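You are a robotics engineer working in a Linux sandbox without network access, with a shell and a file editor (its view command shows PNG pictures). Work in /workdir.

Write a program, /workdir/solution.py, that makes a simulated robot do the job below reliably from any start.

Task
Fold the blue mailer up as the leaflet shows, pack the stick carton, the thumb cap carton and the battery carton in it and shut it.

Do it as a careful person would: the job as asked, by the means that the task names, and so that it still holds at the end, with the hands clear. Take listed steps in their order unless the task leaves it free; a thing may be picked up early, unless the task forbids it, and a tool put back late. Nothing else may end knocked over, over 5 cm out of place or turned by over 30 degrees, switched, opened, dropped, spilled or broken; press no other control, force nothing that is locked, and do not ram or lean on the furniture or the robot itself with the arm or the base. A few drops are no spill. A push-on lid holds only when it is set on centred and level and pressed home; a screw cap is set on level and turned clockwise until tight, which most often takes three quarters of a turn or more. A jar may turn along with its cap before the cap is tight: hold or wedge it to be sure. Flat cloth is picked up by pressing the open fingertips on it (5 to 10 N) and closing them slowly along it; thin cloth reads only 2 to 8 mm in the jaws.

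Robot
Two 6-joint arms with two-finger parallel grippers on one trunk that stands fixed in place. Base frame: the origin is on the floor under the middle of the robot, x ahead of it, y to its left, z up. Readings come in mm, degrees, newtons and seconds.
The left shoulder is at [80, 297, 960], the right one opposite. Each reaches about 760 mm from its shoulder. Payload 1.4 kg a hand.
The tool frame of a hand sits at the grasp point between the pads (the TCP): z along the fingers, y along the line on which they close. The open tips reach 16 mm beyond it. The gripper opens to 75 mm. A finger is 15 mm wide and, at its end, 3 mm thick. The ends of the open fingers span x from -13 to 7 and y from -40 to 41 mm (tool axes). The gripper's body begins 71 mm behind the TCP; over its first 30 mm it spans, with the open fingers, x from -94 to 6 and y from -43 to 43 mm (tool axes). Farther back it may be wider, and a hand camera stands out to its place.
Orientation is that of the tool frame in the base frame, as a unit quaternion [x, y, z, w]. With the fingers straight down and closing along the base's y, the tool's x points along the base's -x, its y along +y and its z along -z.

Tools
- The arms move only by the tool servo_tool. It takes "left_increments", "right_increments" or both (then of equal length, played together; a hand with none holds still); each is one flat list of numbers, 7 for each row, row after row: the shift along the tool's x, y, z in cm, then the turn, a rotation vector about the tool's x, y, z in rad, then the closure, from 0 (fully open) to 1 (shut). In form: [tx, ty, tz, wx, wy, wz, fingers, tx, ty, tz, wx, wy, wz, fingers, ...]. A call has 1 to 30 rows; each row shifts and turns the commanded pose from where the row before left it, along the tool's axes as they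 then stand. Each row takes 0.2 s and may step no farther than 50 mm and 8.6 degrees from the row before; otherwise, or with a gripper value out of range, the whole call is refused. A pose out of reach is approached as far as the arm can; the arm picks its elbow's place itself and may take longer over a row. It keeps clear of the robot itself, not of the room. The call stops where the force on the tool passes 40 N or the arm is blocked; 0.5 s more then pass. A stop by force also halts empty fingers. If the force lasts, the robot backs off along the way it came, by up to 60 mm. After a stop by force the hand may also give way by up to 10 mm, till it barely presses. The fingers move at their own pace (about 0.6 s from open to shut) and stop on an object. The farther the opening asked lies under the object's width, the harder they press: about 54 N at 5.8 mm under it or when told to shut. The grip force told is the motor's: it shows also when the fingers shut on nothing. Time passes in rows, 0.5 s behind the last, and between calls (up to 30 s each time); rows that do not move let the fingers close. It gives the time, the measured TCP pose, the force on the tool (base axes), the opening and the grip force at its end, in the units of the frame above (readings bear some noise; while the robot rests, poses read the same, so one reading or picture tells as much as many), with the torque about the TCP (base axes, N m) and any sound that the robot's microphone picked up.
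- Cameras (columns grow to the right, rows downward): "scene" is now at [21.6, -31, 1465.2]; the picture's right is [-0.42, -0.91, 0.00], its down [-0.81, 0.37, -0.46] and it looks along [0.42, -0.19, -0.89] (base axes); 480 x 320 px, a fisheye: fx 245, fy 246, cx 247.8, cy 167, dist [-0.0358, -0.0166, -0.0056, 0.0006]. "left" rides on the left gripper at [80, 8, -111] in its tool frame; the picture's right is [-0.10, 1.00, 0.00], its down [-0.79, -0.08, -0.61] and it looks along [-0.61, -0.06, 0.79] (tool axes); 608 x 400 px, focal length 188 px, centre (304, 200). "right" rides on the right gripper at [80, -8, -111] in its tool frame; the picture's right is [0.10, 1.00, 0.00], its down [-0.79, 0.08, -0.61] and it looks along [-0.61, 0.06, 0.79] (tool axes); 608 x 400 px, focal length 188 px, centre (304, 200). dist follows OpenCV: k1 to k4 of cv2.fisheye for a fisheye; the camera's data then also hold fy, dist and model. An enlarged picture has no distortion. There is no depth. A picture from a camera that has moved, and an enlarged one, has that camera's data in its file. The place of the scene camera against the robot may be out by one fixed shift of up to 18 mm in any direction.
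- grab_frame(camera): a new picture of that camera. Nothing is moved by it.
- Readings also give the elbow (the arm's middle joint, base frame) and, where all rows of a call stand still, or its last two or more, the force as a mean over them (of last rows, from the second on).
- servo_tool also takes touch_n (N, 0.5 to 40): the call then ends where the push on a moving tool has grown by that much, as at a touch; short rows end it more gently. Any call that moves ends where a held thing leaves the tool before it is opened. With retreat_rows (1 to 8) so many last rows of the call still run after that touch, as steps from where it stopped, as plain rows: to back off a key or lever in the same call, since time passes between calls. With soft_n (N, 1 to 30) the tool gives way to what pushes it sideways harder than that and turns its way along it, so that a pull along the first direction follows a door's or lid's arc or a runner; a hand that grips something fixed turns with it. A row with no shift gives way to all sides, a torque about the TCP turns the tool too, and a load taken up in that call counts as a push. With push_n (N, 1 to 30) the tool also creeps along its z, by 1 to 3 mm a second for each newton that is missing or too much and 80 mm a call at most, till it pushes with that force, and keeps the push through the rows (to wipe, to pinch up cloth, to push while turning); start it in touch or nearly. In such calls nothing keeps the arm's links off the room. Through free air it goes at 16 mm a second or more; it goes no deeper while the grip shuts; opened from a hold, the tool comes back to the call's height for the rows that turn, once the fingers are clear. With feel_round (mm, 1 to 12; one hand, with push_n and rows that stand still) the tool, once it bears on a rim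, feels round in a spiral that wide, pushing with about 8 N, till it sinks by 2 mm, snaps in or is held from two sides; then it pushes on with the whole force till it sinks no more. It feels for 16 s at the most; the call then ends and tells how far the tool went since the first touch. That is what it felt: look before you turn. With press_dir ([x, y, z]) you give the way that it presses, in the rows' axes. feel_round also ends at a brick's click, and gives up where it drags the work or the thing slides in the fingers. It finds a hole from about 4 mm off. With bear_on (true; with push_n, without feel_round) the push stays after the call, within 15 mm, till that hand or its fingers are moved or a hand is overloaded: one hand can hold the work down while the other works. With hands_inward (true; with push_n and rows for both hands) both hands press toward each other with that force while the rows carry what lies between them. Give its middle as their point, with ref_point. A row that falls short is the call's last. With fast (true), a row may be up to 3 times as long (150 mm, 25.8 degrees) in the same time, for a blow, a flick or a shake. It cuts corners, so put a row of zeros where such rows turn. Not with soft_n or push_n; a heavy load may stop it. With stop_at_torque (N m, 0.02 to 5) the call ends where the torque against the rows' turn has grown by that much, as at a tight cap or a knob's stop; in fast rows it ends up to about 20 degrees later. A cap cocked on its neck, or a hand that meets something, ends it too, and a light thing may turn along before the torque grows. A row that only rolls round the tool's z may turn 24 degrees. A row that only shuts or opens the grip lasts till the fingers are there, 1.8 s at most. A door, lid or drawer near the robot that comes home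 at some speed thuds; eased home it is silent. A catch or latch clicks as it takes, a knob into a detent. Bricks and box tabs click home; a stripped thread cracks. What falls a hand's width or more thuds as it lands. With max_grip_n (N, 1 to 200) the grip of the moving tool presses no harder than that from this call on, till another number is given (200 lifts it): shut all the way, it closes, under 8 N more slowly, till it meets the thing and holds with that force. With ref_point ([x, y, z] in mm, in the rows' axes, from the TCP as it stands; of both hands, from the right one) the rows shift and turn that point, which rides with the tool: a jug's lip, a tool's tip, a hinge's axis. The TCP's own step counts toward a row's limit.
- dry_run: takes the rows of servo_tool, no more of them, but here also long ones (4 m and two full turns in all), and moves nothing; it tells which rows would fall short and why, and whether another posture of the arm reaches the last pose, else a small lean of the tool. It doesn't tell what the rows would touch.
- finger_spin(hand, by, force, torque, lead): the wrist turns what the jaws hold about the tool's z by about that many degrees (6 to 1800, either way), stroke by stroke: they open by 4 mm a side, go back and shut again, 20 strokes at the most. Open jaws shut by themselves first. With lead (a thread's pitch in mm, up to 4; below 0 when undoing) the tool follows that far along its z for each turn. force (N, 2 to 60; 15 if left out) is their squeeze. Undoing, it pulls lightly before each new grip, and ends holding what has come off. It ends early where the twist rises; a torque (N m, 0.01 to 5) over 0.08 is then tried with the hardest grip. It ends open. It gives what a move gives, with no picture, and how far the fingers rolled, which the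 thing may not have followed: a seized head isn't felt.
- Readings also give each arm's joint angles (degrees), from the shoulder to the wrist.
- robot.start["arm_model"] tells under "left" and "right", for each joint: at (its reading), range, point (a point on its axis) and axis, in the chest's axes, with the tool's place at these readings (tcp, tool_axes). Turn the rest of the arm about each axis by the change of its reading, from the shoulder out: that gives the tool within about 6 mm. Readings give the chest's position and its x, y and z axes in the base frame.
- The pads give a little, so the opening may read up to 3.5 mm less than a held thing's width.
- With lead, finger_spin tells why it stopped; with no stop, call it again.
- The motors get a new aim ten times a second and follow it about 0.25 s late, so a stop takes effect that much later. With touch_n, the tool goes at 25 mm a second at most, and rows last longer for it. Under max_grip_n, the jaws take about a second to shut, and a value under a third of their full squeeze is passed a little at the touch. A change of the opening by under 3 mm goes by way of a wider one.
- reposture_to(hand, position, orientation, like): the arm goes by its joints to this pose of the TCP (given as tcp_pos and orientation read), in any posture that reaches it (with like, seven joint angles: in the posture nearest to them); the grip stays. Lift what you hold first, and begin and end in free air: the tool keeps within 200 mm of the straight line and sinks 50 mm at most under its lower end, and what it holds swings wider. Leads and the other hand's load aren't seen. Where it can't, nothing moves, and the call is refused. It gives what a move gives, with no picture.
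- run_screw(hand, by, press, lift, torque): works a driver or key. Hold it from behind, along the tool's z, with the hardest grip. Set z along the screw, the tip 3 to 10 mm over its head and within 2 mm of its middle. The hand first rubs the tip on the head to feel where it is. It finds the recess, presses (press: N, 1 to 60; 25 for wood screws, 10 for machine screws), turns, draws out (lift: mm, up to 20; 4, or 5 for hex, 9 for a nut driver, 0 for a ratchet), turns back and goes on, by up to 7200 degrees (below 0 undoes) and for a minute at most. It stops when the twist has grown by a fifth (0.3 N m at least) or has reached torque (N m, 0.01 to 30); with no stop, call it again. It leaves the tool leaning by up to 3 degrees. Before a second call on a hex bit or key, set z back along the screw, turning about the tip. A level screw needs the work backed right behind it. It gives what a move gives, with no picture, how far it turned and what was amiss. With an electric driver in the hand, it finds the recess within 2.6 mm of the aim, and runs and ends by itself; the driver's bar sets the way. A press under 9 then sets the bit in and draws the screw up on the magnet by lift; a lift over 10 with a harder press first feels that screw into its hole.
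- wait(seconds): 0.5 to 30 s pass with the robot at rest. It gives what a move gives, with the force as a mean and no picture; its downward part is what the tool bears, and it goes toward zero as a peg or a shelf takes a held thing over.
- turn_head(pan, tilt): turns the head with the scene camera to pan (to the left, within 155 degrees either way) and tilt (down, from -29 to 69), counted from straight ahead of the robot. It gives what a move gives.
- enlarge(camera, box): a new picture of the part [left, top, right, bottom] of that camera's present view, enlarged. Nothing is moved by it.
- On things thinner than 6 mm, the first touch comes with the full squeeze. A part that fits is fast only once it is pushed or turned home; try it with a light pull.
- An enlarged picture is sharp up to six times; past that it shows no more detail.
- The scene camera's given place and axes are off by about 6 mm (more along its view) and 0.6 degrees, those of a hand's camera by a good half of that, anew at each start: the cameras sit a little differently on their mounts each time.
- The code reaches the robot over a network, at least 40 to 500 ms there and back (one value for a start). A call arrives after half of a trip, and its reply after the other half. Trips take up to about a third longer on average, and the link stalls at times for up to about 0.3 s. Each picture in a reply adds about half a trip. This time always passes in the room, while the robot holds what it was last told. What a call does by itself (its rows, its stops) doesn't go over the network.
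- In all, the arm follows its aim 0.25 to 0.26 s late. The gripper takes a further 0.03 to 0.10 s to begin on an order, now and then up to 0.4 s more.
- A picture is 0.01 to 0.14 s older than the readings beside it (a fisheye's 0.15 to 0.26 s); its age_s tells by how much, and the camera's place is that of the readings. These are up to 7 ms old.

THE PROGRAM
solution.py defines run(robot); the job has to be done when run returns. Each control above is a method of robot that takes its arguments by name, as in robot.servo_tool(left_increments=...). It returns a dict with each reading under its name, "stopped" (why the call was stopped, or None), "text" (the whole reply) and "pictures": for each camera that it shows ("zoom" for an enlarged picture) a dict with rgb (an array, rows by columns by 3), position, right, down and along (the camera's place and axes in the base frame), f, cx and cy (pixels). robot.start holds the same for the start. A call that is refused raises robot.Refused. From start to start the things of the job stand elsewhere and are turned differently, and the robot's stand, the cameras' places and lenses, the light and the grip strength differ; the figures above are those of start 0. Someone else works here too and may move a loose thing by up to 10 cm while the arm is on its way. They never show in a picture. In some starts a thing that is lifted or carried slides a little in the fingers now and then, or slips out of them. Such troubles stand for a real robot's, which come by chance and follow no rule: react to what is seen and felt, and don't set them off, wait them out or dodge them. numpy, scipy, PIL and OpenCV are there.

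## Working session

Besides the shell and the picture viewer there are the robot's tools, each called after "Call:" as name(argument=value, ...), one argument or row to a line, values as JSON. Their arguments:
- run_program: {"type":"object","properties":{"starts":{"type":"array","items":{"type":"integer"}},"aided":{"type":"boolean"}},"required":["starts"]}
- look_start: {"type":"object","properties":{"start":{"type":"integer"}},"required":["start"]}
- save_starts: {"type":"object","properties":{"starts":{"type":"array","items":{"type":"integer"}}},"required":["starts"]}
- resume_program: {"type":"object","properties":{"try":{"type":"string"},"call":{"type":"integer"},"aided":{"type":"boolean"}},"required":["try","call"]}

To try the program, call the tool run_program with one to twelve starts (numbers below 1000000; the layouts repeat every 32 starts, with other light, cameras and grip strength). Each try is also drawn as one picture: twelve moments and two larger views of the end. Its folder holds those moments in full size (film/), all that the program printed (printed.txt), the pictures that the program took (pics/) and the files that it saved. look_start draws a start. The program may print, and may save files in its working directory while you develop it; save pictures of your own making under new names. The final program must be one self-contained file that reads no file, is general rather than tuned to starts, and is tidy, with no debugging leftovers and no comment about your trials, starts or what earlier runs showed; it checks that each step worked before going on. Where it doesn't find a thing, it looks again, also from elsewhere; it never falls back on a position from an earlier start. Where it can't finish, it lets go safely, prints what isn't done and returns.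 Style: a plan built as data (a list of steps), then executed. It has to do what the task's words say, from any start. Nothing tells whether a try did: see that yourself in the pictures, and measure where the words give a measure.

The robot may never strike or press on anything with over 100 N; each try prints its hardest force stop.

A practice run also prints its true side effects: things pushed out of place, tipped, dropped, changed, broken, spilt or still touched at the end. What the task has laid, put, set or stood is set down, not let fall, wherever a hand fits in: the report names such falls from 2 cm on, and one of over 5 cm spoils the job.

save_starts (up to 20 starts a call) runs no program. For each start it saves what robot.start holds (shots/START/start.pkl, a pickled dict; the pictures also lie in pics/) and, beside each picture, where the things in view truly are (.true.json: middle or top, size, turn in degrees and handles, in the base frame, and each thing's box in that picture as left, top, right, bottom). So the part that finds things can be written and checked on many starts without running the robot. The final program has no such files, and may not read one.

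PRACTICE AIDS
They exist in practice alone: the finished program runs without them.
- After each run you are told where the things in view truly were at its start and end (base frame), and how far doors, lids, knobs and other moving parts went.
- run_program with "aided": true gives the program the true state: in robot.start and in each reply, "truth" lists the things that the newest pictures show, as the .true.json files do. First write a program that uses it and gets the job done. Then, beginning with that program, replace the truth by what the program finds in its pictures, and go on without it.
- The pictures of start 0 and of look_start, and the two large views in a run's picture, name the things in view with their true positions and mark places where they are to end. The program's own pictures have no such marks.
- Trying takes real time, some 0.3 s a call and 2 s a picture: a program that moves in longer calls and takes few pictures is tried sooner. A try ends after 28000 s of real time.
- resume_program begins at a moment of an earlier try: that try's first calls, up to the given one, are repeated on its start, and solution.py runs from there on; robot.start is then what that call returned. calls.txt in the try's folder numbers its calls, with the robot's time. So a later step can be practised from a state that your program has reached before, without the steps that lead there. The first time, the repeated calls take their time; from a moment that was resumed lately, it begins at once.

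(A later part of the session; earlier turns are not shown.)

```bash
cd /workdir; cat src/p6*
```

```text
# ------------------------------------------------------- folding the mailer

ON_BASE = Hold((62, 10, 3), turned(ALONG, y=43), 20, 60, touch=HEEL)
BEHIND_CREASE = Hold((58, 116, 3), turned(ALONG, y=30, x=1.5), 22, OPENING, touch=(7, 37.5, 16),
                     way=((0, 0, 90), (0, 0, 12)))
ON_SIDE = Hold((158, 0, 3), turned(ALONG, y=38), 22, 70, touch=(6, 0, 15))
ON_RIM = Hold((81, -22, 72.5), turned(ACROSS, x=22, y=24), 20, 0, touch=HEEL, way=((28, 0, 70), (10, 0, 25), (3, 0, 8)))
FRONT_TOP = Hold((40, -53, 71.5), turned(ALONG, y=28), 3, 40, BOARD, touch=(0, 1.5, -6), way=((0, 0, 90), (0, 0, 40)))
FRONT_END = Hold((54, -51.5, 51), turned(ALONG, y=40), 12, 40, BOARD, way=((90, -15, 110), (0, 0, 70), (0, 0, 35)))
FRONT_CORNER = Hold((52, -51.5, 60), turned(ALONG, y=53), 18, 36, BOARD, way=((110, 0, 60), (35, 0, 40), (10, 0, 22)))
BACK_EAR = Hold((85, 26.5, 39.5), turned(ACROSS, x=46), 15, 36, BOARD, way=((0, -60, 67),))
SIDE_WALL = Hold((84.8, -3, 38), turned(ACROSS, x=37, y=2), 14, 40, 9.5,
                 way=((80, -40, 110), (0, -20, 70), (0, 0, 40)))

SHUTTING = {"back": (78, 94), "lid": (-10, 95), "tuck": (40, 110)}


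def springs(angle):
    """The part (in radians) of a first bend by this angle that a crease springs back by."""
    return np.radians(min(angle, 0.44 * angle + 5.5))


def resistance(angle):
    """How hard a fresh crease resists a bend by this angle, in the measure of springs."""
    return np.interp(angle, (0, 10, 22, 90, 150), (0, 0.45, 0.72, 0.8, 1.25))


def lid_frame(lid, wall=90):
    return hinge((0, 51.5, 1.5), X, wall) @ hinge((0, 122.3, 1.5), X, lid)


def tuck_frame(lid, tuck, wall=90):
    return lid_frame(lid, wall) @ hinge((0, 221.9, 1.5), X, tuck)


def shift_mailer(job, hand, station, doubts=()):
    """Move the mailer over the table by the panel that the hand pinches."""
    for _ in range(3):
        if job.is_at(station, 10, 3):
            break
        way = [hand.holding(), hand.holding(0, 8 * Z)]
        hand.anchor, job.box = station @ job.box.inverse() @ hand.anchor, station
        hand.go(way + [hand.holding(0, 8 * Z).slowly(12), hand.holding(3).slowly()])
        job.look(doubts)


def carry_mailer(job, hand, station, doubts=()):
    """Move the mailer, and hold it down there."""
    shift_mailer(job, hand, station, doubts)
    hand.bear_down()


def steady(job, hand, hold, doubts=(), station=work_station):
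    """Free this hand, the other holding the mailer; bring the mailer back if it has strayed."""
    hand.relieve(hold, doubts)
    if not job.is_at(station(job), 13, 6):
        carry_mailer(job, hand.other, station(job), doubts)


def lift_front(job):
    """Span the front wall, one fingertip pressed on its crease and the other pad at its edge, and tip the hand."""
    hand = job.left

    def spanning(angle, opening=OPENING, force=0, up=0, width=69):
        return hand.aim((30, -52, BOARD + up), turned(ALONG, y=4, x=-angle), opening, (0, force / 10, -force),
                        (4, -width / 2, 16))

    job.right.park()
    hand.go(hand.reach([spanning(-4, up=up, width=OPENING) for up in (50, 14)])
            + [spanning(-4, force=2, width=OPENING).slowly(), spanning(-4, force=18, width=OPENING)], grip=FULL_GRIP)
    hand.go([spanning(-4, 59, 18)] * 5 + [spanning(angle, 59, 18) for angle in (*np.arange(-3.5, 4, 0.75), 5, 7, 9)]
            + [spanning(angle, 59, 18) for angle in range(12, 37, 3)], grip=8)
    spanned = hand.arm.opening > 60.2
    hand.go([spanning(36, OPENING, 6)] * 3 + [spanning(34), spanning(25, up=30), spanning(10, up=90)], grip=FULL_GRIP)
    hand.park()
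    if not spanned:
        raise Failed("the pad has slipped over the front wall's edge")
    job.angles["front"] = 13
    job.look()


def review_front(job):
    """See how far up the front wall stands; lift its edge anew if it lies low."""
    job.left.park()
    job.look({"front": (0, 110), "back": (0, 95)})
    if job.angles["front"] < 25:
        lift_front(job)


def raise_front(job):
    """Get a pad below the lifted edge of the front wall, push the wall upright, and pinch it."""
    hand, first = job.left, np.clip(job.angles["front"], 8, 88)

    def raising(angle, push=0, opening=OPENING, shift=STILL):
        along, up = vec(0, -cos(angle), sin(angle)), vec(0, sin(angle), cos(angle))
        depth = np.interp(angle, (45, 85), (min(20, 72 * sin(first) - 1), 22))
        R = turned(ALONG, y=np.interp(angle, (20, 60), (20, 28)), x=np.interp(angle, (30, 90), (16, 0)))
        force = -push * along + np.interp(angle, (0, 12, 40, 90), (0, 2, 3, 3.5)) * up * (push > 0)
        return hand.aim(vec(40, -51.5, 1.5) + 70.8 * along - 1.5 * up + shift, R, opening, force,
                        (7 - 7 * depth / 22, max(opening, 3) / 2, 16 - depth))

    job.right.take(ON_BASE)
    hand.free()
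    hand.begin(FRONT_TOP)
    hand.go(hand.reach([raising(first, shift=(0, -12, 40)), raising(first, shift=(0, -12, 10))])
            + [raising(first, shift=-12 * Y).slowly(), raising(first).slowly(), raising(first, 4), raising(first, 7)]
            + [raising(angle, np.interp(angle, (30, 50, 80), (7, 4, 0.1))) for angle in np.arange(first + 3, 90, 3)]
            + [raising(90, 0.1, opening) for opening in (OPENING, 55, 40, 30, 20, 10, 0, 0, 0)], grip=FULL_GRIP)
    hand.bear_down()
    job.angles["front"] = 88
    job.right.release()
    job.look()


def hold_front(job):
    """See that the left hand has the front wall upright by its top."""
    if job.left.hold is not FRONT_TOP:
        review_front(job)
        raise_front(job)


def fold_back(job):
    """Hold the back wall down and turn the base over it by the front wall; set the base down again."""
    hand, holder = job.left, job.right

    def tilted(tilt, pitch, force):
        top = vec(40, 51.5 - 103 * cos(tilt), 1.5 + 103 * sin(tilt)) + turn(X * pitch) @ vec(0, -1.5, 70)
        return hand.aim(top, turned(FRONT_TOP.R, x=pitch), 0, force, FRONT_TOP.touch)

    def bending(tilt, onto_crease=0):
        bend = springs(tilt) + np.radians(np.interp(tilt, (0, 50, 90, 150), (-42, 8, 25, 45)))
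        push = 0.5 + 2.72 * bend + np.interp(tilt, (130, 155), (0, 4))
        return tilted(tilt, np.interp(tilt, (80, 135), (0, -3)),
                      turn(-X * tilt) @ vec(0, onto_crease, push))

    hold_front(job)
    carry_mailer(job, hand, tilt_station(job))
    holder.take(BEHIND_CREASE)
    hand.go([bending(tilt) for tilt in range(5, 121, 5)] + [bending(120, 8)] * 2)
    way = [holder.holding(0, shift) for shift in (STILL, STILL, 8 * Z, (50, 45, 28), (180, 55, 128), (290, -60, 178))]
    holder.hold = holder.anchor = None
    holder.go(way)
    hand.go([bending(tilt, 7) for tilt in range(125, 146, 5)])
    job.body.wait(30)
    hand.go([tilted(tilt, np.interp(tilt, (0, 20, 60, 100, 140), (10, 28, 42, 40, 0)),
                    -Z * np.interp(tilt, (40, 70, 100, 140), (4, 3, 2, 6))) for tilt in range(140, -1, -5)]
            + [hand.holding(6)])
    job.angles["back"] = 65
    job.look({"back": (0, 95)})


def overfold_front(job):
    """Bend the front wall far inward, so that it stays upright; pinch it again by its end."""
    hand = job.left

    def pushing(angle, force=0, opening=30, gap=0):
        up, out = vec(0, -cos(angle), sin(angle)), vec(0, -sin(angle), -cos(angle))
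        drag = np.interp(angle, (90, 110, 140), (1, 2, 0)) * (force > 3)
        return hand.aim(vec(30, -51.5, 1.5) + 53 * up + (1.5 + gap) * out, FRONT_TOP.R, opening,
                        -force * out - drag * up, (5, opening / 2, 16))

    def effort(angle):
        return 5.3 * min(springs(angle), np.radians(angle - 48)) + np.interp(angle, (125, 155), (0, 9))

    hold_front(job)
    carry_mailer(job, hand, front_station(job), {"back": (40, 95)})
    job.right.take(ON_SIDE)
    hand.begin(FRONT_END)
    hand.go([pushing(90, 2, 0)] * 2 + [pushing(90, 3, opening) for opening in (15, 30, 30)]
            + [pushing(angle, effort(angle)) for angle in range(95, 156, 5)])
    job.body.wait(15)
    hand.go([pushing(angle, (angle - 90) / 10) for angle in range(150, 89, -10)] + [pushing(90, gap=13)]
            + [hand.holding(opening=30).slowly(12)] + [hand.holding(opening=width) for width in (20, 10, 0, 0, 0)])
    hand.bear_down()
    job.right.release()
    job.angles.update({"right front ear": -20, "left front ear": -20})
    carry_mailer(job, hand, work_station(job), {"back": (40, 95), "right front ear": (-40, 10),
                                                "left front ear": (-40, 10)})


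def fold_ear(job, hand, wall):
    """Push an ear far inward with the shut fingers while the other hand holds the front wall."""
    end, name = (1 if wall == "back" else -1), f"{hand.name} {wall} ear"

    def pushing(angle, force=0, gap=0, shift=STILL):
        along, out = vec(cos(angle), -end * sin(angle), 0), vec(sin(angle), end * cos(angle), 0)
        if wall == "back":
            R = turned(ACROSS, y=52, z=np.interp(angle, (-30, 60, 150), (0, -8, -35)))
            gap += np.interp(angle, (0, 90, 150), (8, 3, 7))
        else:
            R = turned(ALONG, y=45, z=np.interp(angle, (0, 90, 150), (-32, -15, 8)))
            gap += np.interp(angle, (0, 90, 150), (6, 6, 8))
        slope = turn(X * end * (job.angles[wall] - 90))
        height, down = np.interp(angle, (20, 90), (15, 20)), np.interp(angle, (50, 90), (0.3, 0))
        return hand.aim(vec(85, 51.5 * end, 1.5) + slope @ (height * Z + 37 * along + gap * out) + shift, R, 0,
                        -force * (out + down * Z))

    steady(job, hand, FRONT_END, {"back": (40, 95)})
    first, last = int(min(job.angles[name], 0)) - 5, 153 if wall == "back" else 145
    hand.go(hand.reach([pushing(first, gap=14, shift=(50, 0, 35)), pushing(first, gap=14), pushing(first)])
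            + [pushing(angle, 0.5 + 3.2 * resistance(angle - first)) for angle in range(first + 4, last + 1, 4)])
    job.body.wait(4)
    hand.go([pushing(angle, (angle - 90) / 20) for angle in range(last - 5, 89, -10)]
            + [pushing(85, gap=15), pushing(85, gap=15, shift=(50, 0, 70))])
    job.angles[name] = 85
    job.look({name: (-30, 120), "back": (40, 95)})


def raise_back(job, hand):
    """Pinch a back ear and pull the back wall upright by it."""
    def by_ear(wall, opening=0, force=0, back=0):
        slope = hinge((0, 51.5, 1.5), X, wall - 90)
        R = slope.R @ BACK_EAR.R
        return hand.aim(slope(BACK_EAR.point) - back * R[:, 2], R, opening, -force * Z)

    steady(job, hand, FRONT_END, {"back": (40, 95)})
    first = job.angles["back"]
    hand.begin(BACK_EAR)
    hand.go(hand.reach([by_ear(first, 36, back=70), by_ear(first, 36, back=40)]) + [by_ear(first, 36).slowly(10)]
            + [by_ear(first, opening) for opening in (25, 12, 0, 0, 0)], grip=FULL_GRIP)
    hand.go([by_ear(wall, force=(wall - first) / 4) for wall in np.linspace(first, 90, 6)])
    hand.bear_down()
    hand.other.release()
    job.angles.update({"back": 88, f"{hand.name} back ear": 90})
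    job.look({"back": (50, 100), "front": (60, 100)})


def side_axes(pitch):
    return turned(ACROSS, x=np.interp(pitch, (50, 55), (37, 28)), y=pitch)


def under_side(hand, angle, opening=0, force=1.5, out=0, up=0):
    """A fingertip under the side flap, which is raised by this angle."""
    radius = np.interp(angle, (20, 70, 97), (116, 110, 103))
    return hand.aim((88.2 + radius * cos(angle) + out, -3, 1.5 + radius * sin(angle) + up),
                    side_axes(np.interp(angle, (35, 70), (55, 50))), opening,
                    force * vec(-sin(angle), 0, cos(angle)), (0, opening / 2, 16))


def way_under_side(hand, angle):
    """From above to under the side flap, at the height that belongs to this angle."""
    return [under_side(hand, angle, 0, 0, out, up).slowly(step)
            for out, up, step in ((72, 60, 30), (64, 12, 12), (57, 0, 4), (0, 0, 9))]


def by_outside(hand, angle, back=0, force=0):
    """The outer pad of the open fingers on the outer wall, which is raised by this angle."""
    R, out = side_axes(55), vec(sin(angle), 0, -cos(angle))
    point = vec(88.2 + 50 * cos(angle), -4, 1.5 + 50 * sin(angle)) + 1.5 * out
    return hand.aim(point - back * R[:, 2], R, OPENING, -force * out, (0, -OPENING / 2, 16))


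def astride(hand, pitch, width, height, force=(-3, 0, -2), opening=None):
    """The fingers astride the side wall, this far apart, the outer pad on its outside."""
    return hand.aim((89.7, -4, height), side_axes(pitch), width if opening is None else opening, force,
                    (0, -width / 2, 16))


def loosen_side(job, hand, hold):
    """While the other hand lifts the mailer, get under the side flap; bend it up so that it stays off the table."""
    holder, wall = hand.other, f"{hand.name} wall"
    steady(job, hand, hold)
    above, low, *under = way_under_side(hand, 6.5)
    job.body.move({holder.name: [holder.holding(), holder.holding(0, 30 * Z, y=8).slowly(8)],
                   hand.name: hand.reach([above])})
    hand.go([low, *under])
    holder.go([holder.holding(0, 5 * Z).slowly(8), holder.holding().slowly(), holder.holding(hold.force)])
    job.angles[wall] = 12
    job.look({wall: (0, 25)})
    hand.go([under_side(hand, angle) for angle in range(12, 61, 6)], step=12)
    hand.go([under_side(hand, angle, 0, 0) for angle in range(50, 9, -10)] + [low, above])
    job.angles[wall] = 25
    job.look({wall: (0, 50)})


def roll_side(job, hand, hold):
    """Raise the outer wall and roll the inner wall down over the ears."""
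    if hold is BACK_EAR:
        if hand.other.hold is not hold:
            raise_back(job, hand.other)
        hand.relieve(hold)
    else:
        steady(job, hand, hold)
    if hand.name in job.curled:
        first = np.clip(job.angles[f"{hand.name} wall"] - 14, 20, 70)
        hand.go(hand.reach([by_outside(hand, first, 70), by_outside(hand, first).slowly(10)]))
        raising = [by_outside(hand, angle, force=2) for angle in np.arange(first, 91, 6)]
    else:
        hand.go(hand.reach(way_under_side(hand, 8)))
        raising = ([under_side(hand, angle) for angle in range(12, 73, 6)]
                   + [under_side(hand, *pose) for pose in ((78, 30), (84, 60), (97, 60))])
    hand.go(raising + [astride(hand, *pose) for pose in ((50, 60, 52), (40, 58, 42), (25, 49, 38), (10, 38, 28),
                                                         (3, 34, 22), (0, 34, 12, (-1, 0, -3)))], step=12)
    lock_side(job, hand)


def lock_side(job, hand):
    """Squeeze the double wall, draw the inner wall down and press on the top till the tab clicks into its slot."""
    def on_top(height, force=0, y=-10):
        return hand.aim((84, y, height), turned(ALONG, y=20, x=18), 0, -force * Z, (3, 0, 16))

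    hand.go([astride(hand, 0, width, 20, -X) for width in (26, 18)] + [astride(hand, 0, 11, 20, STILL, 0)] * 5, grip=26)
    clicks = job.body.clicks
    if hand.pinches(SIDE_WALL.thickness):
        job.curled.add(hand.name)
    for slack in (13, 18, 15):
        if job.body.clicks > clicks or not hand.pinches(SIDE_WALL.thickness):
            break
        hand.go([astride(hand, 0, 10, height, STILL, opening) for height, opening in ((18, 0), (18, slack), (20, slack))])
        hand.go([astride(hand, 0, 10, 24, STILL, opening) for opening in (slack, 0, 0, 0, 0, 0)]
                + [astride(hand, 0, 10, height, -force * Z, 0)
                   for height, force in ((22, 4), (19, 8), (16, 11), (13, 14), (11, 15), (10, 15), (10, 15))], grip=6)
        for grip in (11, 17, 25):
            if job.body.clicks == clicks:
                hand.go([hand.arm.aim] * 3, grip=grip)
    hand.go([astride(hand, 0, 10, 13, STILL, opening) for opening in (0, 25, 25, 25, 25)]
            + [astride(hand, 0, 10, 100, STILL, 25).shifted(job.box.R @ Y * -25)], grip=FULL_GRIP)
    hand.go([on_top(100, y=-25), on_top(86), on_top(75, 2).slowly()] + [on_top(75, 25)] * 3
            + [on_top(75), on_top(110)])
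    job.angles.update({f"{hand.name} {panel}": 90 for panel in ("wall", "top", "inner", "front ear", "back ear")})
    job.look({f"{hand.name} wall": (30, 95)})


def open_wide(job):
    """Bend the lid back to make room for the hand."""
    hand = job.right

    def pushing(lid, force=0, gap=0):
        frame = lid_frame(lid)
        return hand.aim(frame((55, 187, BOARD + gap)), turned(ALONG, y=35, x=45 + lid / 5), 0, -force * frame.R[:, 2],
                        (3, 0, 16))

    for _ in range(2):
        steady(job, hand, SIDE_WALL, LEANING)
        hand.go(hand.reach([pushing(0, gap=25), pushing(0, gap=5)])
                + [pushing(-lid, 3 * resistance(lid)) for lid in range(0, 53, 4)], step=12)
        job.body.wait(2)
        hand.go([pushing(lid) for lid in (-40, -25, -10)] + [pushing(0, gap=25)])
        hand.park()
        job.angles.update({"back": 84, "lid": -20})
        job.look(LEANING)
        if job.angles["lid"] < -10:
            break


def stand_for_packing(job):
    """Stand the box where the cartons can be put in."""
    if job.left.hold is not SIDE_WALL:
        job.left.take(FRONT_CORNER)
    shift_mailer(job, job.left, packing_station(job), LEANING)
    job.left.park()
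    job.look(LEANING)


def fold_tuck(job):
    """Pinch the tuck flap and bend it far over, the lid leaning back."""
    hand = job.right

    def by_tuck(lid, tuck, opening=0, back=0, force=0):
        wall, slant = np.interp(lid, (0, 14), (job.angles["back"], 90)), np.interp(tuck, (0, 100), (46, 80))
        frame = tuck_frame(lid, tuck, wall)
        R = lid_frame(max(0, lid + tuck + wall - 90)).R @ tool_axes((-cos(slant), -sin(slant), 0), X)
        return hand.aim(frame((38, 254.9, 1.5)) - back * R[:, 2], R, opening, force * vec(0, cos(lid), sin(lid)))

    def bending(tuck):
        lid = np.interp(tuck, (0, 40, 112), (first, min(first, -8), -35))
        return by_tuck(lid, tuck, force=2.4 * springs(tuck) + 2.8 * springs(-lid))

    job.left.take(FRONT_CORNER)
    carry_mailer(job, job.left, closing_station(job), LEANING)
    first = max(job.angles["lid"], -25)
    hand.go(hand.reach([by_tuck(first, 0, 40, 55).shifted(job.box.R @ X * 20), by_tuck(first, 0, 40, 45)])
            + [by_tuck(first, 0, 40).slowly(10)] + [by_tuck(first, 0, opening) for opening in (25, 12, 0, 0, 0)],
            grip=FULL_GRIP)
    if not hand.pinches():
        raise Failed("the fingers have not got the tuck flap")
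    hand.go([bending(tuck) for tuck in (*range(5, 111, 5), 112, 112)])
    hand.go([by_tuck(*angles) for angles in np.linspace((-35, 112), (14, 57), 12)]
            + [by_tuck(4, 57, opening) for opening in (0, 30, 30, 30)] + [by_tuck(4, 57, 30, 50)])
    hand.park()
    job.angles.update({"lid": 2, "tuck": 57})
    job.look({**LEANING, "tuck": (0, 100)})


def fold_wing(job, hand):
    """Push a wing of the lid round with one pad and squeeze it against the lid."""
    def pushing(angle, force=0, gap=0, shift=STILL):
        along, out = vec(cos(angle), -sin(angle), 0), vec(sin(angle), cos(angle), 0)
        gap += np.interp(angle, (0, 30, 90, 120), (9, 4, 1.5, 1.5))
        point = vec(76.7, 51.5, 103) + np.interp(angle, (90, 150), (38, 34)) * along + gap * out + shift
        opening = np.interp(angle, (20, 80), (10, 56))
        if angle > 80:
            opening = min(opening, np.interp(angle, (90, 115), (90, 53.5)) - point[1])
        R = turned(ALONG, y=64, z=np.interp(angle, (0, 110), (-8, -3)))
        return hand.aim(point, R, opening, -force * out, (0, opening / 2, 16))

    def effort(angle):
        return 0.5 + 3.75 * resistance(angle) * np.interp(angle, (100, 135), (1, 0.4))

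    steady(job, hand, FRONT_CORNER, LEANING, closing_station)
    hand.go(hand.reach([pushing(0, gap=18, shift=(50, 0, 70)), pushing(0, gap=18, shift=40 * X), pushing(0, gap=18)])
            + [pushing(angle, effort(angle) * (angle > 0)) for angle in range(0, 91, 5)], grip=FULL_GRIP)
    hand.go([pushing(angle, effort(angle)) for angle in range(95, 161, 5)], step=12)
    job.body.wait(6)
    hand.go([pushing(angle) for angle in range(150, 89, -10)] + [pushing(88, gap=25), pushing(88, gap=70)])
    name = f"{hand.name} wing"
    job.angles[name] = 92
    job.look({**LEANING, name: (0, 120)})


def lid_slope(job):
    """How far the lid has come over from the upright."""
    return job.angles["back"] + job.angles["lid"] - 90


def look_from_side(job):
    """See with the right hand's camera, level with the top of the lid, how the lid and its flap stand."""
    hand = job.right
    hand.free()
    beside = hand.aim((130, 0, 108 + 85 * cos(np.clip(lid_slope(job), 25, 90))), turned(ALONG, y=62), OPENING)
    hand.go(hand.reach([beside.shifted(job.box.R @ vec(25, 0, 25)), beside, beside]), grip=FULL_GRIP)
    view = job.body.picture("right")
    card, fingertips = view.card(), int(view.project(hand.arm.tool(TIP))[1]) - 12
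    card[:fingertips] = view.blueness()[:fingertips]
    job.look(SHUTTING, [(view, card)])


def tip_lid(job):
    """Push the lid half over with the shut fingers, so that it stays leaning forward."""
    hand = job.right

    def pushing(lid, force=0, gap=0, shift=STILL):
        frame = lid_frame(lid, np.interp(lid, (0, 20), (85, 90)))
        return hand.aim(frame((20, 197, -gap)) + shift, turned(ALONG, y=35, x=np.interp(lid, (0, 40), (0, 10))), 0,
                        force * frame.R[:, 2], (5, 3, 16))

    job.left.take(ON_RIM)
    hand.free()
    job.look(LEANING)
    hand.go(hand.reach([pushing(0, gap=24, shift=shift) for shift in ((130, 0, 40), (40, 0, 35), STILL)])
            + [pushing(lid, 2.6 * resistance(lid)) for lid in (*range(0, 59, 4), 58)], step=16)
    hand.go([pushing(lid) for lid in (50, 40, 30)] + [pushing(24, gap=16), pushing(24, gap=20, shift=(110, 0, 50))])
    job.angles.update({"back": 88, "lid": 28})
    look_from_side(job)


def on_lid(hand, lid, opening=OPENING, pitch=0, force=0, up=0):
    """The rear fingertip on the lid, the line of the two fingertips sloping by pitch."""
    frame = lid_frame(lid)
    return hand.aim(frame((20, 180.9, -up)), spanning_axes(pitch), opening, force * frame.R[:, 2], (7, -opening / 2, 16))


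def spanning_axes(pitch):
    return turned(ALONG, y=np.interp(pitch, (-50, -20, 10), (65, 54, 36)), x=pitch,
                  z=np.interp(pitch, (-50, -10), (-15, 0)))


def tuck_in(job):
    """Span lid and tuck flap, and bring them over with the flap squeezed in, till it is inside the front wall."""
    hand = job.right

    def spanning(lid, tuck, opening=None, force=0, pull=0, up=0):
        front, rear = tuck_frame(lid, tuck)((20, 250.9, 0)), lid_frame(lid)((20, 180.9, 0))
        pitch = heading((rear - front)[1:])
        away = turn(X * pitch) @ Z
        return hand.aim((front + rear) / 2 + up * away, spanning_axes(pitch), opening or np.linalg.norm(rear - front),
                        -force * away - pull * vec(0, cos(lid), sin(lid)), HEEL)

    lid, tuck = lid_slope(job), job.angles["tuck"]
    hand.go(hand.reach([spanning(lid, tuck, OPENING, up=up).shifted(job.box.R @ X * aside)
                        for up, aside in ((16, 100), (16, 50), (10, 0))])
            + [spanning(lid, tuck, OPENING).slowly(8), spanning(lid, tuck), spanning(lid, tuck + 6, force=1)],
            grip=FULL_GRIP)
    hand.go([spanning(*angles, force=1.5, pull=1) for angles in np.linspace((lid, tuck + 8), (40, 100), 8)]
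            + [spanning(42, angle, force=1.5, pull=1) for angle in (104, 108, 112, 116, 120, 120, 120)]
            + [spanning(angle, 120, force=1.5, pull=1.5) for angle in range(45, 64, 3)], step=12)
    hand.go([on_lid(hand, lid, opening, pitch, 3.5)
             for lid, opening, pitch in ((64, 38, 10), (65, 40, 0), (66, 44, -8), (68, 60, -8), (70, OPENING, -6))],
            step=12)


def shut_lid(job):
    """Tuck the flap in unless it is in already, and press the lid down till it stays."""
    hand = job.right
    job.left.take(ON_RIM)
    first = lid_slope(job)
    if first < 68:
        tuck_in(job)
    else:
        hand.go(hand.reach([on_lid(hand, min(first, 86), pitch=-6, up=up) for up in (70, 15)]), grip=FULL_GRIP)
    hand.go([on_lid(hand, lid, pitch=-6, force=5).slowly(6) for lid in range(int(max(first, 70)), 91, 4)]
            + [on_lid(hand, 90, pitch=-6, force=14)] * 3)
    job.body.wait(30)
    hand.go([on_lid(hand, 90, pitch=-6), on_lid(hand, 90, pitch=-6, up=15).slowly(), on_lid(hand, 90, pitch=-6, up=100)])
    job.angles.update({"back": 90, "lid": 86, "tuck": 90})
    job.left.park()
    look_from_side(job)
```

```bash
cd /workdir; cat src/p0* src/p1* src/p4*
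```

```text
import itertools
import re

import cv2
import numpy as np
from scipy.optimize import least_squares, minimize
from scipy.spatial.transform import Rotation

HANDS = {"left": 1, "right": -1}
X, Y, Z = np.eye(3)


class Failed(Exception):
    """A step that could not be done."""


# ---------------------------------------------------------------- geometry

def vec(*values):
    return np.hstack(values).astype(float)


def unit(v):
    v = np.asarray(v, float)
    return v / np.linalg.norm(v)


def turn(rotvec):
    """Rotation matrix of a rotation vector in degrees."""
    return cv2.Rodrigues(np.radians(np.asarray(rotvec, float)))[0]


def turn_of(R):
    """Rotation vector, in degrees, of a rotation matrix."""
    return np.degrees(Rotation.from_matrix(R).as_rotvec())


def cos(deg):
    return np.cos(np.radians(deg))


def sin(deg):
    return np.sin(np.radians(deg))


def heading(v):
    return np.degrees(np.arctan2(v[1], v[0]))


def wrap(deg, period=360):
    return (deg + period / 2) % period - period / 2


def lean(azimuth, tilt):
    """The downward direction, leant by tilt so that it points toward azimuth."""
    return vec(sin(tilt) * cos(azimuth), sin(tilt) * sin(azimuth), -cos(tilt))


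def tool_axes(z, x):
    """Tool axes with the fingers along z and the camera's side toward x."""
    z = unit(z)
    y = unit(np.cross(z, x))
    return np.column_stack([np.cross(y, z), y, z])


class Frame:
    """A rigid placement: origin p and axes R."""

    def __init__(self, p=(0, 0, 0), R=np.eye(3)):
        self.p, self.R = np.array(p, float), np.array(R, float)

    def __call__(self, points):
        return np.asarray(points, float) @ self.R.T + self.p

    def __matmul__(self, other):
        return Frame(self(other.p), self.R @ other.R)

    def inverse(self):
        return Frame(-self.R.T @ self.p, self.R.T)

    def toward(self, other, share):
        return Frame(self.p + share * (other.p - self.p), self.R @ turn(share * turn_of(self.R.T @ other.R)))


def level_frame(x, y, z, yaw):
    return Frame((x, y, z), turn(Z * yaw))


# -------------------------------------------------------------- kinematics

WRIST_TO_TCP = vec(44, 0, 166.3)
TIP = vec(0, 0, 16)
OPENING = 75.0


def shoulder(hand):
    return vec(60, 300 * HANDS[hand], 960)


def chain(hand, q):
    """Tool frame, joint points and joint axes at the angles q."""
    s = HANDS[hand]
    links = (((0, 0, 0), -s * Z, 0), ((20, 0, 0), Y, 0), ((0, 0, 264), Y, 0),
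             ((-60, 0, 245), Y, 0), ((0, 0, 74), -s * X, 90), ((0, 0, 0), -s * Z, 0))
    p, R, points, axes = shoulder(hand), np.eye(3), [], []
    for angle, (link, axis, zero) in zip(q, links):
        p = p + R @ link
        points.append(p)
        axes.append(R @ axis)
        R = R @ turn(axis * (angle - zero))
    return Frame(p + R @ WRIST_TO_TCP, R), np.array(points), np.array(axes)


def solve_joints(hand, tool):
    """Joint angles for a tool frame, and how far (degrees) they stay from their limits."""
    s = HANDS[hand]
    wrist = tool(-WRIST_TO_TCP) - shoulder(hand)
    yaw = heading(wrist)
    M = turn(-Z * yaw) @ tool.R
    pitch = wrap(np.degrees(np.arctan2(M[0, 2], M[2, 2])) - 120) + 120
    side = -np.degrees(np.arcsin(np.clip(M[1, 2], -1, 1)))
    roll = np.degrees(np.arctan2(M[1, 0], M[1, 1]))
    r, z = np.hypot(*wrist[:2]) - 20 - 74 * sin(pitch), wrist[2] - 74 * cos(pitch)
    upper, fore, span = 264.0, 252.24, np.hypot(r, z)
    bend = np.arccos(np.clip((span ** 2 - upper ** 2 - fore ** 2) / (2 * upper * fore), -1, 1))
    lift = np.degrees(np.arctan2(r, z) - np.arctan2(fore * np.sin(bend), upper + fore * np.cos(bend)))
    elbow = np.degrees(bend) + 13.76
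    q = vec(-s * yaw, lift, elbow, pitch - lift - elbow, 90 - s * side, -s * roll)
    margin = min(88 - abs(q[3]), 88 - abs(side), 118 - abs(roll), 175 - elbow, (upper + fore - span) / 2)
    return q, margin


HAND_POINTS = np.array([(0, 0, 10), (88, 0, -124), (-70, 0, -85), (-44, 0, -130), (-20, 45, -65), (-20, -45, -65),
                        -WRIST_TO_TCP])
HAND_RADII = vec(0, 3, 24, 15, 0, 0, 15)


def chest_clearance(tool):
    """How far (mm) the hand stays from the robot's chest."""
    points = tool(HAND_POINTS)
    return (np.hypot(np.maximum(points[:, 0] - 135, 0), np.maximum(points[:, 2] - 875, 0)) - 42 - HAND_RADII).min()


def joint_torques(points, axes, at, force):
    return np.cross(axes, at - points) @ force / 1000


def gravity_torques(tool, points, axes):
    masses = ((1.5, points[1:3].mean(0), 2), (1.0, points[2:4].mean(0), 3), (0.45, points[3], 3),
              (0.4, points[4], 4), (0.7, tool((-40, 0, -95)), 6))
    return sum(joint_torques(points, axes, at, -9.81 * kg * Z) * (np.arange(6) < n) for kg, at, n in masses)


# -------------------------------------------------------------------- arms

STIFFNESS = np.radians([80, 80, 80, 15, 10, 10])
TRAIL = vec(0.22, 0.75, 0.45, 0.33, 0.45, 0.38)
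SAG = vec(0, 0.1, 0.1, 0.45, 0.15, 0)


class Aim:
    """A waypoint: a tool frame, the opening and the force that the fingertips are to give."""

    def __init__(self, tool, opening=0.0, force=(0, 0, 0), touch=TIP, step=None):
        self.tool, self.opening, self.force = tool, float(opening), np.array(force, float)
        self.touch, self.step = np.array(touch, float), step

    def slowly(self, step=4):
        return Aim(self.tool, self.opening, self.force, self.touch, step)

    def toward(self, other, share):
        return Aim(self.tool.toward(other.tool, share), self.opening + share * (other.opening - self.opening),
                   self.force + share * (other.force - self.force), self.touch + share * (other.touch - self.touch))

    def shifted(self, shift, force=(0, 0, 0)):
        return Aim(Frame(self.tool.p + shift, self.tool.R), self.opening, force, self.touch)

    def opened(self, opening):
        return Aim(self.tool, opening, self.force, self.touch)


class Arm:
    """One arm: what it reads, what it was told, and how both differ from where it truly is."""

    def __init__(self, hand, reply):
        self.hand = hand
        self.errors, self.sightings = np.zeros(18), []
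        self.read(reply)
        self.settle()

    def read(self, reply):
        self.reading = Frame(reply[self.hand + "_tcp_pos"],
                             Rotation.from_quat(reply[self.hand + "_orientation"]).as_matrix())
        self.opening = reply[self.hand + "_grip_width"]
        self.force = vec(reply[self.hand + "_wrist_force"])

    def settle(self):
        """Take the measured pose as the commanded one, as the robot does after a stop."""
        self.command = self.reading
        self.aim = Aim(self.tool, getattr(self, "aim", self).opening)
        self.joints = solve_joints(self.hand, self.reading)[0]
        self.slack, self.sure = np.zeros(6), False

    def base_error(self, errors):
        pivot = shoulder(self.hand)
        return Frame(pivot + errors[:3], turn(errors[3:6])) @ Frame(-pivot)

    def true_tool(self, reading, errors):
        q = solve_joints(self.hand, reading)[0]
        q = q + errors[6:12] + SAG * gravity_torques(*chain(self.hand, q))
        return self.base_error(errors) @ chain(self.hand, q)[0]

    def mount_error(self, errors):
        return Frame(errors[12:15], turn(errors[15:18]))

    @property
    def tool(self):
        return self.true_tool(self.reading, self.errors)

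    def camera_error(self):
        return self.tool @ self.mount_error(self.errors) @ self.reading.inverse()

    def joints_for(self, tool):
        q, margin = solve_joints(self.hand, self.base_error(self.errors).inverse() @ tool)
        return q - self.errors[6:12] - SAG * gravity_torques(*chain(self.hand, q)), margin

    def margin(self, aims):
        room = []
        for aim in aims:
            q, margin = self.joints_for(aim.tool)
            tool = chain(self.hand, q)[0]
            room.append(min(solve_joints(self.hand, tool)[1], chest_clearance(tool)) if margin > 0 else margin)
        return min(room)

    def swing(self, aim):
        """Waypoints to an aim along a straight line of the joints."""
        start, end = (solve_joints(self.hand, a.tool)[0] for a in (self.aim, aim))
        count = int(np.abs(end - start).max() / 6) + 1
        return [Aim(chain(self.hand, start + (end - start) * i / count)[0], aim.opening, step=45)
                for i in range(1, count)] + [aim]

    def path(self, aims, usual):
        """The waypoints filled in so that no step is longer than step mm or 6 degrees."""
        filled, last = [], self.aim
        for aim in aims:
            step = aim.step or usual
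            length = max(np.linalg.norm(aim.tool.p - last.tool.p) / step,
                         np.linalg.norm(turn_of(last.tool.R.T @ aim.tool.R)) / (step / 5.5 if step > 33 else min(6, step / 3)),
                         np.linalg.norm(aim.force - last.force) / 5)
            count = max(1, int(np.ceil(length - 1e-6)))
            filled += [last.toward(aim, (i + 1) / count) for i in range(count)]
            last = aim
        return filled

    def rows_to(self, aim):
        """Servo rows to one waypoint, leading the joints by their friction and by the wanted force."""
        q = self.joints_for(aim.tool)[0]
        tool, points, axes = chain(self.hand, q)
        self.slack = np.clip(self.slack + 2 * (q - self.joints), -TRAIL, TRAIL)
        lead = joint_torques(points, axes, tool(aim.touch), aim.force) / STIFFNESS
        goal = chain(self.hand, q + self.slack + lead)[0]
        size = max(np.linalg.norm(goal.p - self.command.p) / 48,
                   np.linalg.norm(turn_of(self.command.R.T @ goal.R)) / 8.4)
        count, start, rows = max(1, int(np.ceil(size))), self.command, []
        for i in range(count):
            following = start.toward(goal, (i + 1) / count)
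            step = self.command.inverse() @ following
            rows.append([*step.p / 10, *np.radians(turn_of(step.R)), np.clip(1 - aim.opening / OPENING, 0, 1)])
            self.command = following
        self.aim, self.joints = aim, q
        return rows


class Body:
    """The robot with both arms and its cameras."""

    def __init__(self, robot):
        self.robot = robot
        self.arms = {hand: Arm(hand, robot.start) for hand in HANDS}
        self.head_error = Frame()
        self.gains = {camera: np.ones(3) for camera in ("scene", *HANDS)}
        self.reply, self.wide, self.clicks = robot.start, None, 0

    def ask(self, control, **arguments):
        try:
            return getattr(self.robot, control)(**arguments)
        except self.robot.Refused as refusal:
            self.settle()
            raise Failed(str(refusal))

    def call(self, control, **arguments):
        self.reply = self.ask(control, **arguments)
        self.clicks += "heard: click" in self.reply["text"]
        for arm in self.arms.values():
            arm.read(self.reply)

    def settle(self):
        for arm in self.arms.values():
            arm.settle()

    def wait(self, seconds):
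        self.call("wait", seconds=seconds)

    def move(self, ways, step=30, grip=None):
        """Play lists of waypoints together, one list for each hand named."""
        paths = {hand: self.arms[hand].path(aims, step) for hand, aims in ways.items()}
        for _ in range(6):
            aims = {hand: arm.aim for hand, arm in self.arms.items()}
            reached = self.play(paths, grip)
            if reached is None:
                return
            self.settle()
            if "left the tool" not in (self.reply["stopped"] or ""):
                break
            paths = {hand: paths[hand][reached:] or paths[hand][-1:] if hand in paths else [aims[hand]]
                     for hand in HANDS}
        raise Failed(self.reply["stopped"] or "a pose was out of reach")

    def play(self, paths, grip):
        """Send the rows of these paths; the number of the waypoint at which the robot stopped, if it did."""
        rows, owners = {hand: [] for hand in paths}, []
        for i in range(max(map(len, paths.values()))):
            for hand, path in paths.items():
                rows[hand] += self.arms[hand].rows_to(path[min(i, len(path) - 1)])
            owners += [i] * (max(map(len, rows.values())) - len(owners))
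            for played in rows.values():
                played += [[0] * 6 + played[-1][6:]] * (len(owners) - len(played))
        for first in range(0, len(owners), 30):
            self.call("servo_tool", **({"max_grip_n": grip} if grip else {}), **{
                hand + "_increments": [float(v) for row in played[first:first + 30] for v in row]
                for hand, played in rows.items()})
            if self.reply["stopped"] or "out of reach" in self.reply["text"]:
                row = re.search(r"row (\d+)", self.reply["stopped"] or self.reply["text"])
                return owners[min(first + int(row[1]) - 1, len(owners) - 1)] if row else 0
        return None

    def find_command(self, hand):
        """After a stop the commanded pose is known only roughly: come to rest from two sides and correct it."""
        arm, misses = self.arms[hand], []
        here = arm.aim
        for swing in (1.5, -1.5):
            aside = Aim(chain(hand, solve_joints(hand, here.tool)[0] + swing)[0], here.opening)
            self.move({hand: [aside, aside, here, here]})
            misses.append(arm.reading @ chain(hand, arm.joints)[0].inverse())
        arm.command, arm.sure = misses[0].toward(misses[1], 0.5) @ arm.command, True

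    def picture(self, camera):
        error = self.head_error if camera == "scene" else self.arms[camera].camera_error()
        return View(self.ask("grab_frame", camera=camera)["pictures"][camera], error, self.gains[camera])

    def balanced_picture(self, camera):
        """A picture of the blank, after which this camera's colours are balanced."""
        view = self.picture(camera)
        gain = view.card_gain()
        self.gains[camera] = self.gains[camera] * gain
        view.balance(gain)
        return view

    def face(self, pan, tilt):
        self.call("turn_head", pan=pan, tilt=tilt)
        self.wide = self.balanced_picture("scene")

    def close_up(self, point, radius):
        """An enlarged picture from the head of what lies within radius of a point."""
        middle = self.wide.project(point)
        half = self.wide.f * radius / np.linalg.norm(point - self.wide.frame.p)
        height, width = self.wide.rgb.shape[:2]
        box = np.clip(vec(middle - half, middle + half), 0, (width, height) * 2)
        data = self.ask("enlarge", camera="scene", box=[int(v) for v in box])["pictures"]["zoom"]
        return View(data, self.head_error, self.gains["scene"])

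    def correct_head(self, change):
        self.head_error = change @ self.head_error
        self.wide.frame = change @ self.wide.frame


# ------------------------------------------------------- hands at the work

ALONG, ACROSS = tool_axes(-Z, X), tool_axes(-Z, -Y)
HEEL = vec(7, 0, 16)
STILL = np.zeros(3)
FULL_GRIP = 200


def turned(R, **angles):
    """Tool axes turned about the mailer's axes, one after the other."""
    for axis, angle in angles.items():
        R = turn(np.eye(3)["xyz".index(axis)] * angle) @ R
    return R


class Hold:
    """A way of holding the mailer down: a pinch on a panel this thick or, with no thickness, a press."""

    def __init__(self, point, R, force, opening, thickness=0, touch=TIP, way=((0, 0, 100), (0, 0, 12))):
        self.point, self.R, self.force, self.touch = vec(point), R, force, vec(touch)
        self.opening, self.thickness, self.way = opening, thickness, [vec(shift) for shift in way]


class Hand:
    """One hand at work on the mailer. Poses are written for the right hand and mirrored for the left."""

    def __init__(self, job, name):
        self.job, self.name, self.side = job, name, SIDES[name]
        self.arm, self.hold, self.anchor = job.body.arms[name], None, None

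    @property
    def other(self):
        return self.job.left if self.side > 0 else self.job.right

    def aim(self, point, R, opening=0, force=STILL, touch=TIP):
        """The waypoint that puts the tool's point touch at a point of the mailer."""
        if self.side < 0:
            point, force = MIRROR @ vec(point), MIRROR @ vec(force)
            R, touch = MIRROR @ R * (1, -1, 1), vec(touch) * (1, -1, 1)
        box = self.anchor or self.job.box
        return Aim(box @ Frame(point, R) @ Frame(-vec(touch)), opening, box.R @ vec(force), touch)

    def go(self, aims, step=30, grip=None):
        self.job.body.move({self.name: aims}, step, grip)

    def reach(self, aims):
        """These waypoints, with a swing through the air to the first."""
        return self.arm.swing(aims[0]) + aims[1:]

    def miss(self):
        """How far the fingertips are from where they are to be, in the axes that poses are written in."""
        aim = self.arm.aim
        return (self.arm.tool(aim.touch) - aim.tool(aim.touch)) @ self.job.box.R * (self.side, 1, 1)

    def parking(self):
        return self.arm.swing(Aim(Frame((270, -400 * self.side, 970), tool_axes(-Z, -X))))

    def park(self):
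        self.release()
        way = self.parking()
        if np.linalg.norm(way[-1].tool.p - self.arm.aim.tool.p) > 0.1:
            self.go(way)
        if not self.arm.sure:
            self.job.body.find_command(self.name)

    def free(self):
        """Let go, and be ready for exact work."""
        self.release()
        if not self.arm.sure:
            self.park()

    def holding(self, force=0, shift=STILL, opening=None, **angles):
        hold = self.hold
        if opening is None:
            opening = 0 if hold.thickness else hold.opening
        return self.aim(hold.point + shift, turned(hold.R, **angles), opening, -force * Z, hold.touch)

    def pinches(self, thickness=BOARD):
        return thickness - 2.2 < self.arm.opening < thickness + 2.5

    def begin(self, hold):
        self.hold, self.anchor = hold, self.job.box

    def take(self, hold):
        """Take this hold, unless the hand has it, and bear down."""
        if self.hold is not hold:
            self.free()
            self.begin(hold)
            way = self.reach([self.holding(0, shift, hold.opening) for shift in hold.way])
            if hold.thickness:
                way += [self.holding(opening=hold.opening).slowly(10)]
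                way += [self.holding(opening=width) for width in (25, 12, 0, 0, 0)]
            else:
                way += [self.holding(2).slowly(), self.holding(5)]
            self.go(way, grip=FULL_GRIP)
        self.bear_down()

    def relieve(self, hold, doubts=()):
        """Have the other hand take this hold, so that this hand is free."""
        self.other.take(hold)
        if self.hold:
            self.free()
            self.job.look(doubts)

    def bear_down(self):
        if self.hold.thickness and not self.pinches(self.hold.thickness):
            self.release()
            raise Failed("the fingers have not got the card")
        self.go([self.holding(self.hold.force)])
        if not self.hold.thickness and self.miss()[2] < -20:
            self.release()
            raise Failed("the fingertips have slid off the card")

    def release(self):
        if self.hold:
            opening = self.hold.thickness + 22 if self.hold.thickness else None
            way = [self.holding()] * 2 + [self.holding(opening=opening)] * 3 * bool(opening)
            way += [self.holding(0, shift, opening) for shift in self.hold.way[::-1]]
            self.hold = self.anchor = None
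            self.go(way, grip=FULL_GRIP)

    def follow(self, box):
        """Tie the hold to where the mailer is seen, keeping the spot of the panel that the fingers are on."""
        self.anchor = box
        aim = self.holding()
        offset = self.arm.tool(aim.touch) - aim.tool(aim.touch)
        offset[2] = np.clip(offset[2], 0, 8) if self.hold.thickness else 0
        if self.hold.thickness:
            offset -= aim.tool.R[:, 1] * (offset @ aim.tool.R[:, 1])
        self.anchor = Frame(box.p + offset, box.R)

    def back_off(self):
        """After a step that went wrong: open a little, draw back along the fingers and rise."""
        self.hold = self.anchor = None
        tool = self.arm.tool
        if tool.p[2] > self.job.table.height + 200:
            return
        here = Aim(tool, min(OPENING, self.arm.opening + 14))
        back = here.shifted(-50 * tool.R[:, 2])
        self.go([here] * 3 + [back.slowly(12), back.shifted(Z * 70)], grip=FULL_GRIP)


class Job:
    """The robot and what it knows of the table, the mailer and the cartons."""

    def __init__(self, robot):
        self.body = Body(robot)
        self.right, self.left = Hand(self, "right"), Hand(self, "left")
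        self.hands = (self.right, self.left)
        self.table, self.box, self.home = Table(USUAL_TABLE), None, STILL
        self.angles = dict.fromkeys(PANELS, 0.0)
        self.cartons = [Carton("stick carton", "orange", (62, 36, 17)),
                        Carton("thumb cap carton", "green", (52, 40, 16)),
                        Carton("battery carton", "white", (56, 36, 16))]
        self.packed, self.carried, self.curled = [], None, set()
        self.work_area, self.backdrop, self.head_poses = None, None, itertools.cycle(HEAD_POSES)

    def together(self, way, step=30):
        self.body.move({hand.name: way(hand) for hand in self.hands}, step)

    def station(self, x, y, from_front, from_right):
        """A place for the mailer: this far from the robot, or as much farther as the table's edges ask for."""
        return level_frame(max(x + self.home[0], self.table.front + from_front),
                           max(y + self.home[1], self.table.right + from_right), self.table.height, -90)

    def is_at(self, station, reach, angle):
        return (np.linalg.norm(self.box.p - station.p) < reach
                and abs(turn_of(self.box.R @ station.R.T)[2]) < angle)

    def look_at_blank(self):
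        """Find the flat blank. Its known size and its lying level correct the head's camera."""
        for attempt in range(3):
            if attempt or self.box is None:
                self.box = self.table.find_blank(self.body.picture("scene"))
            if self.box is not None:
                view = self.body.close_up(self.box((0, 60, 0)), 290)
                seen, _, count = fit_flat(view, self.box)
                if count > 250:
                    self.box = level_frame(*seen.p[:2], self.table.height, heading(seen.R[:, 0]))
                    self.body.correct_head(self.box @ seen.inverse())
                    view.frame = self.box @ seen.inverse() @ view.frame
                    self.backdrop = view.as_backdrop(self.box)
                    return
        raise Failed("the flat blank is not in sight")

    def look(self, doubts=(), others=()):
        """See where the mailer stands and how the panels named in doubts, each with its range, are folded."""
        view = self.body.close_up(self.box((0, 40, 40)), 250)
        self.box, self.angles = fit_mailer([(view, view.card(self.backdrop)), *others], self.box, self.angles,
                                           dict(doubts))
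        for hand in self.hands:
            if hand.hold:
                hand.follow(self.box)

    def look_for(self, carton):
        """Find a carton on the table."""
        near = self.table.find_carton(self.body.picture("scene"), carton)
        carton.frame = None if near is None else carton.fit(self.body.close_up(near, 130), near)
        for place in LOOKOUTS:
            if carton.frame is None:
                self.right.go(self.right.reach([Aim(Frame(place, tool_axes(lean(20, 25), -X)))] * 2))
                view = self.body.picture("right")
                near = self.table.find_carton(view, carton)
                carton.frame = None if near is None else carton.fit(view, near)
                self.right.park()
        if carton.frame is None:
            raise Failed(f"the {carton.name} is not in sight")


USUAL_TABLE = 740.0
HEAD_POSES = ((3, 62), (3, 56), (25, 58), (-20, 58))
LOOKOUTS = ((470, -170, 930), (560, -90, 930), (380, -250, 930))
```

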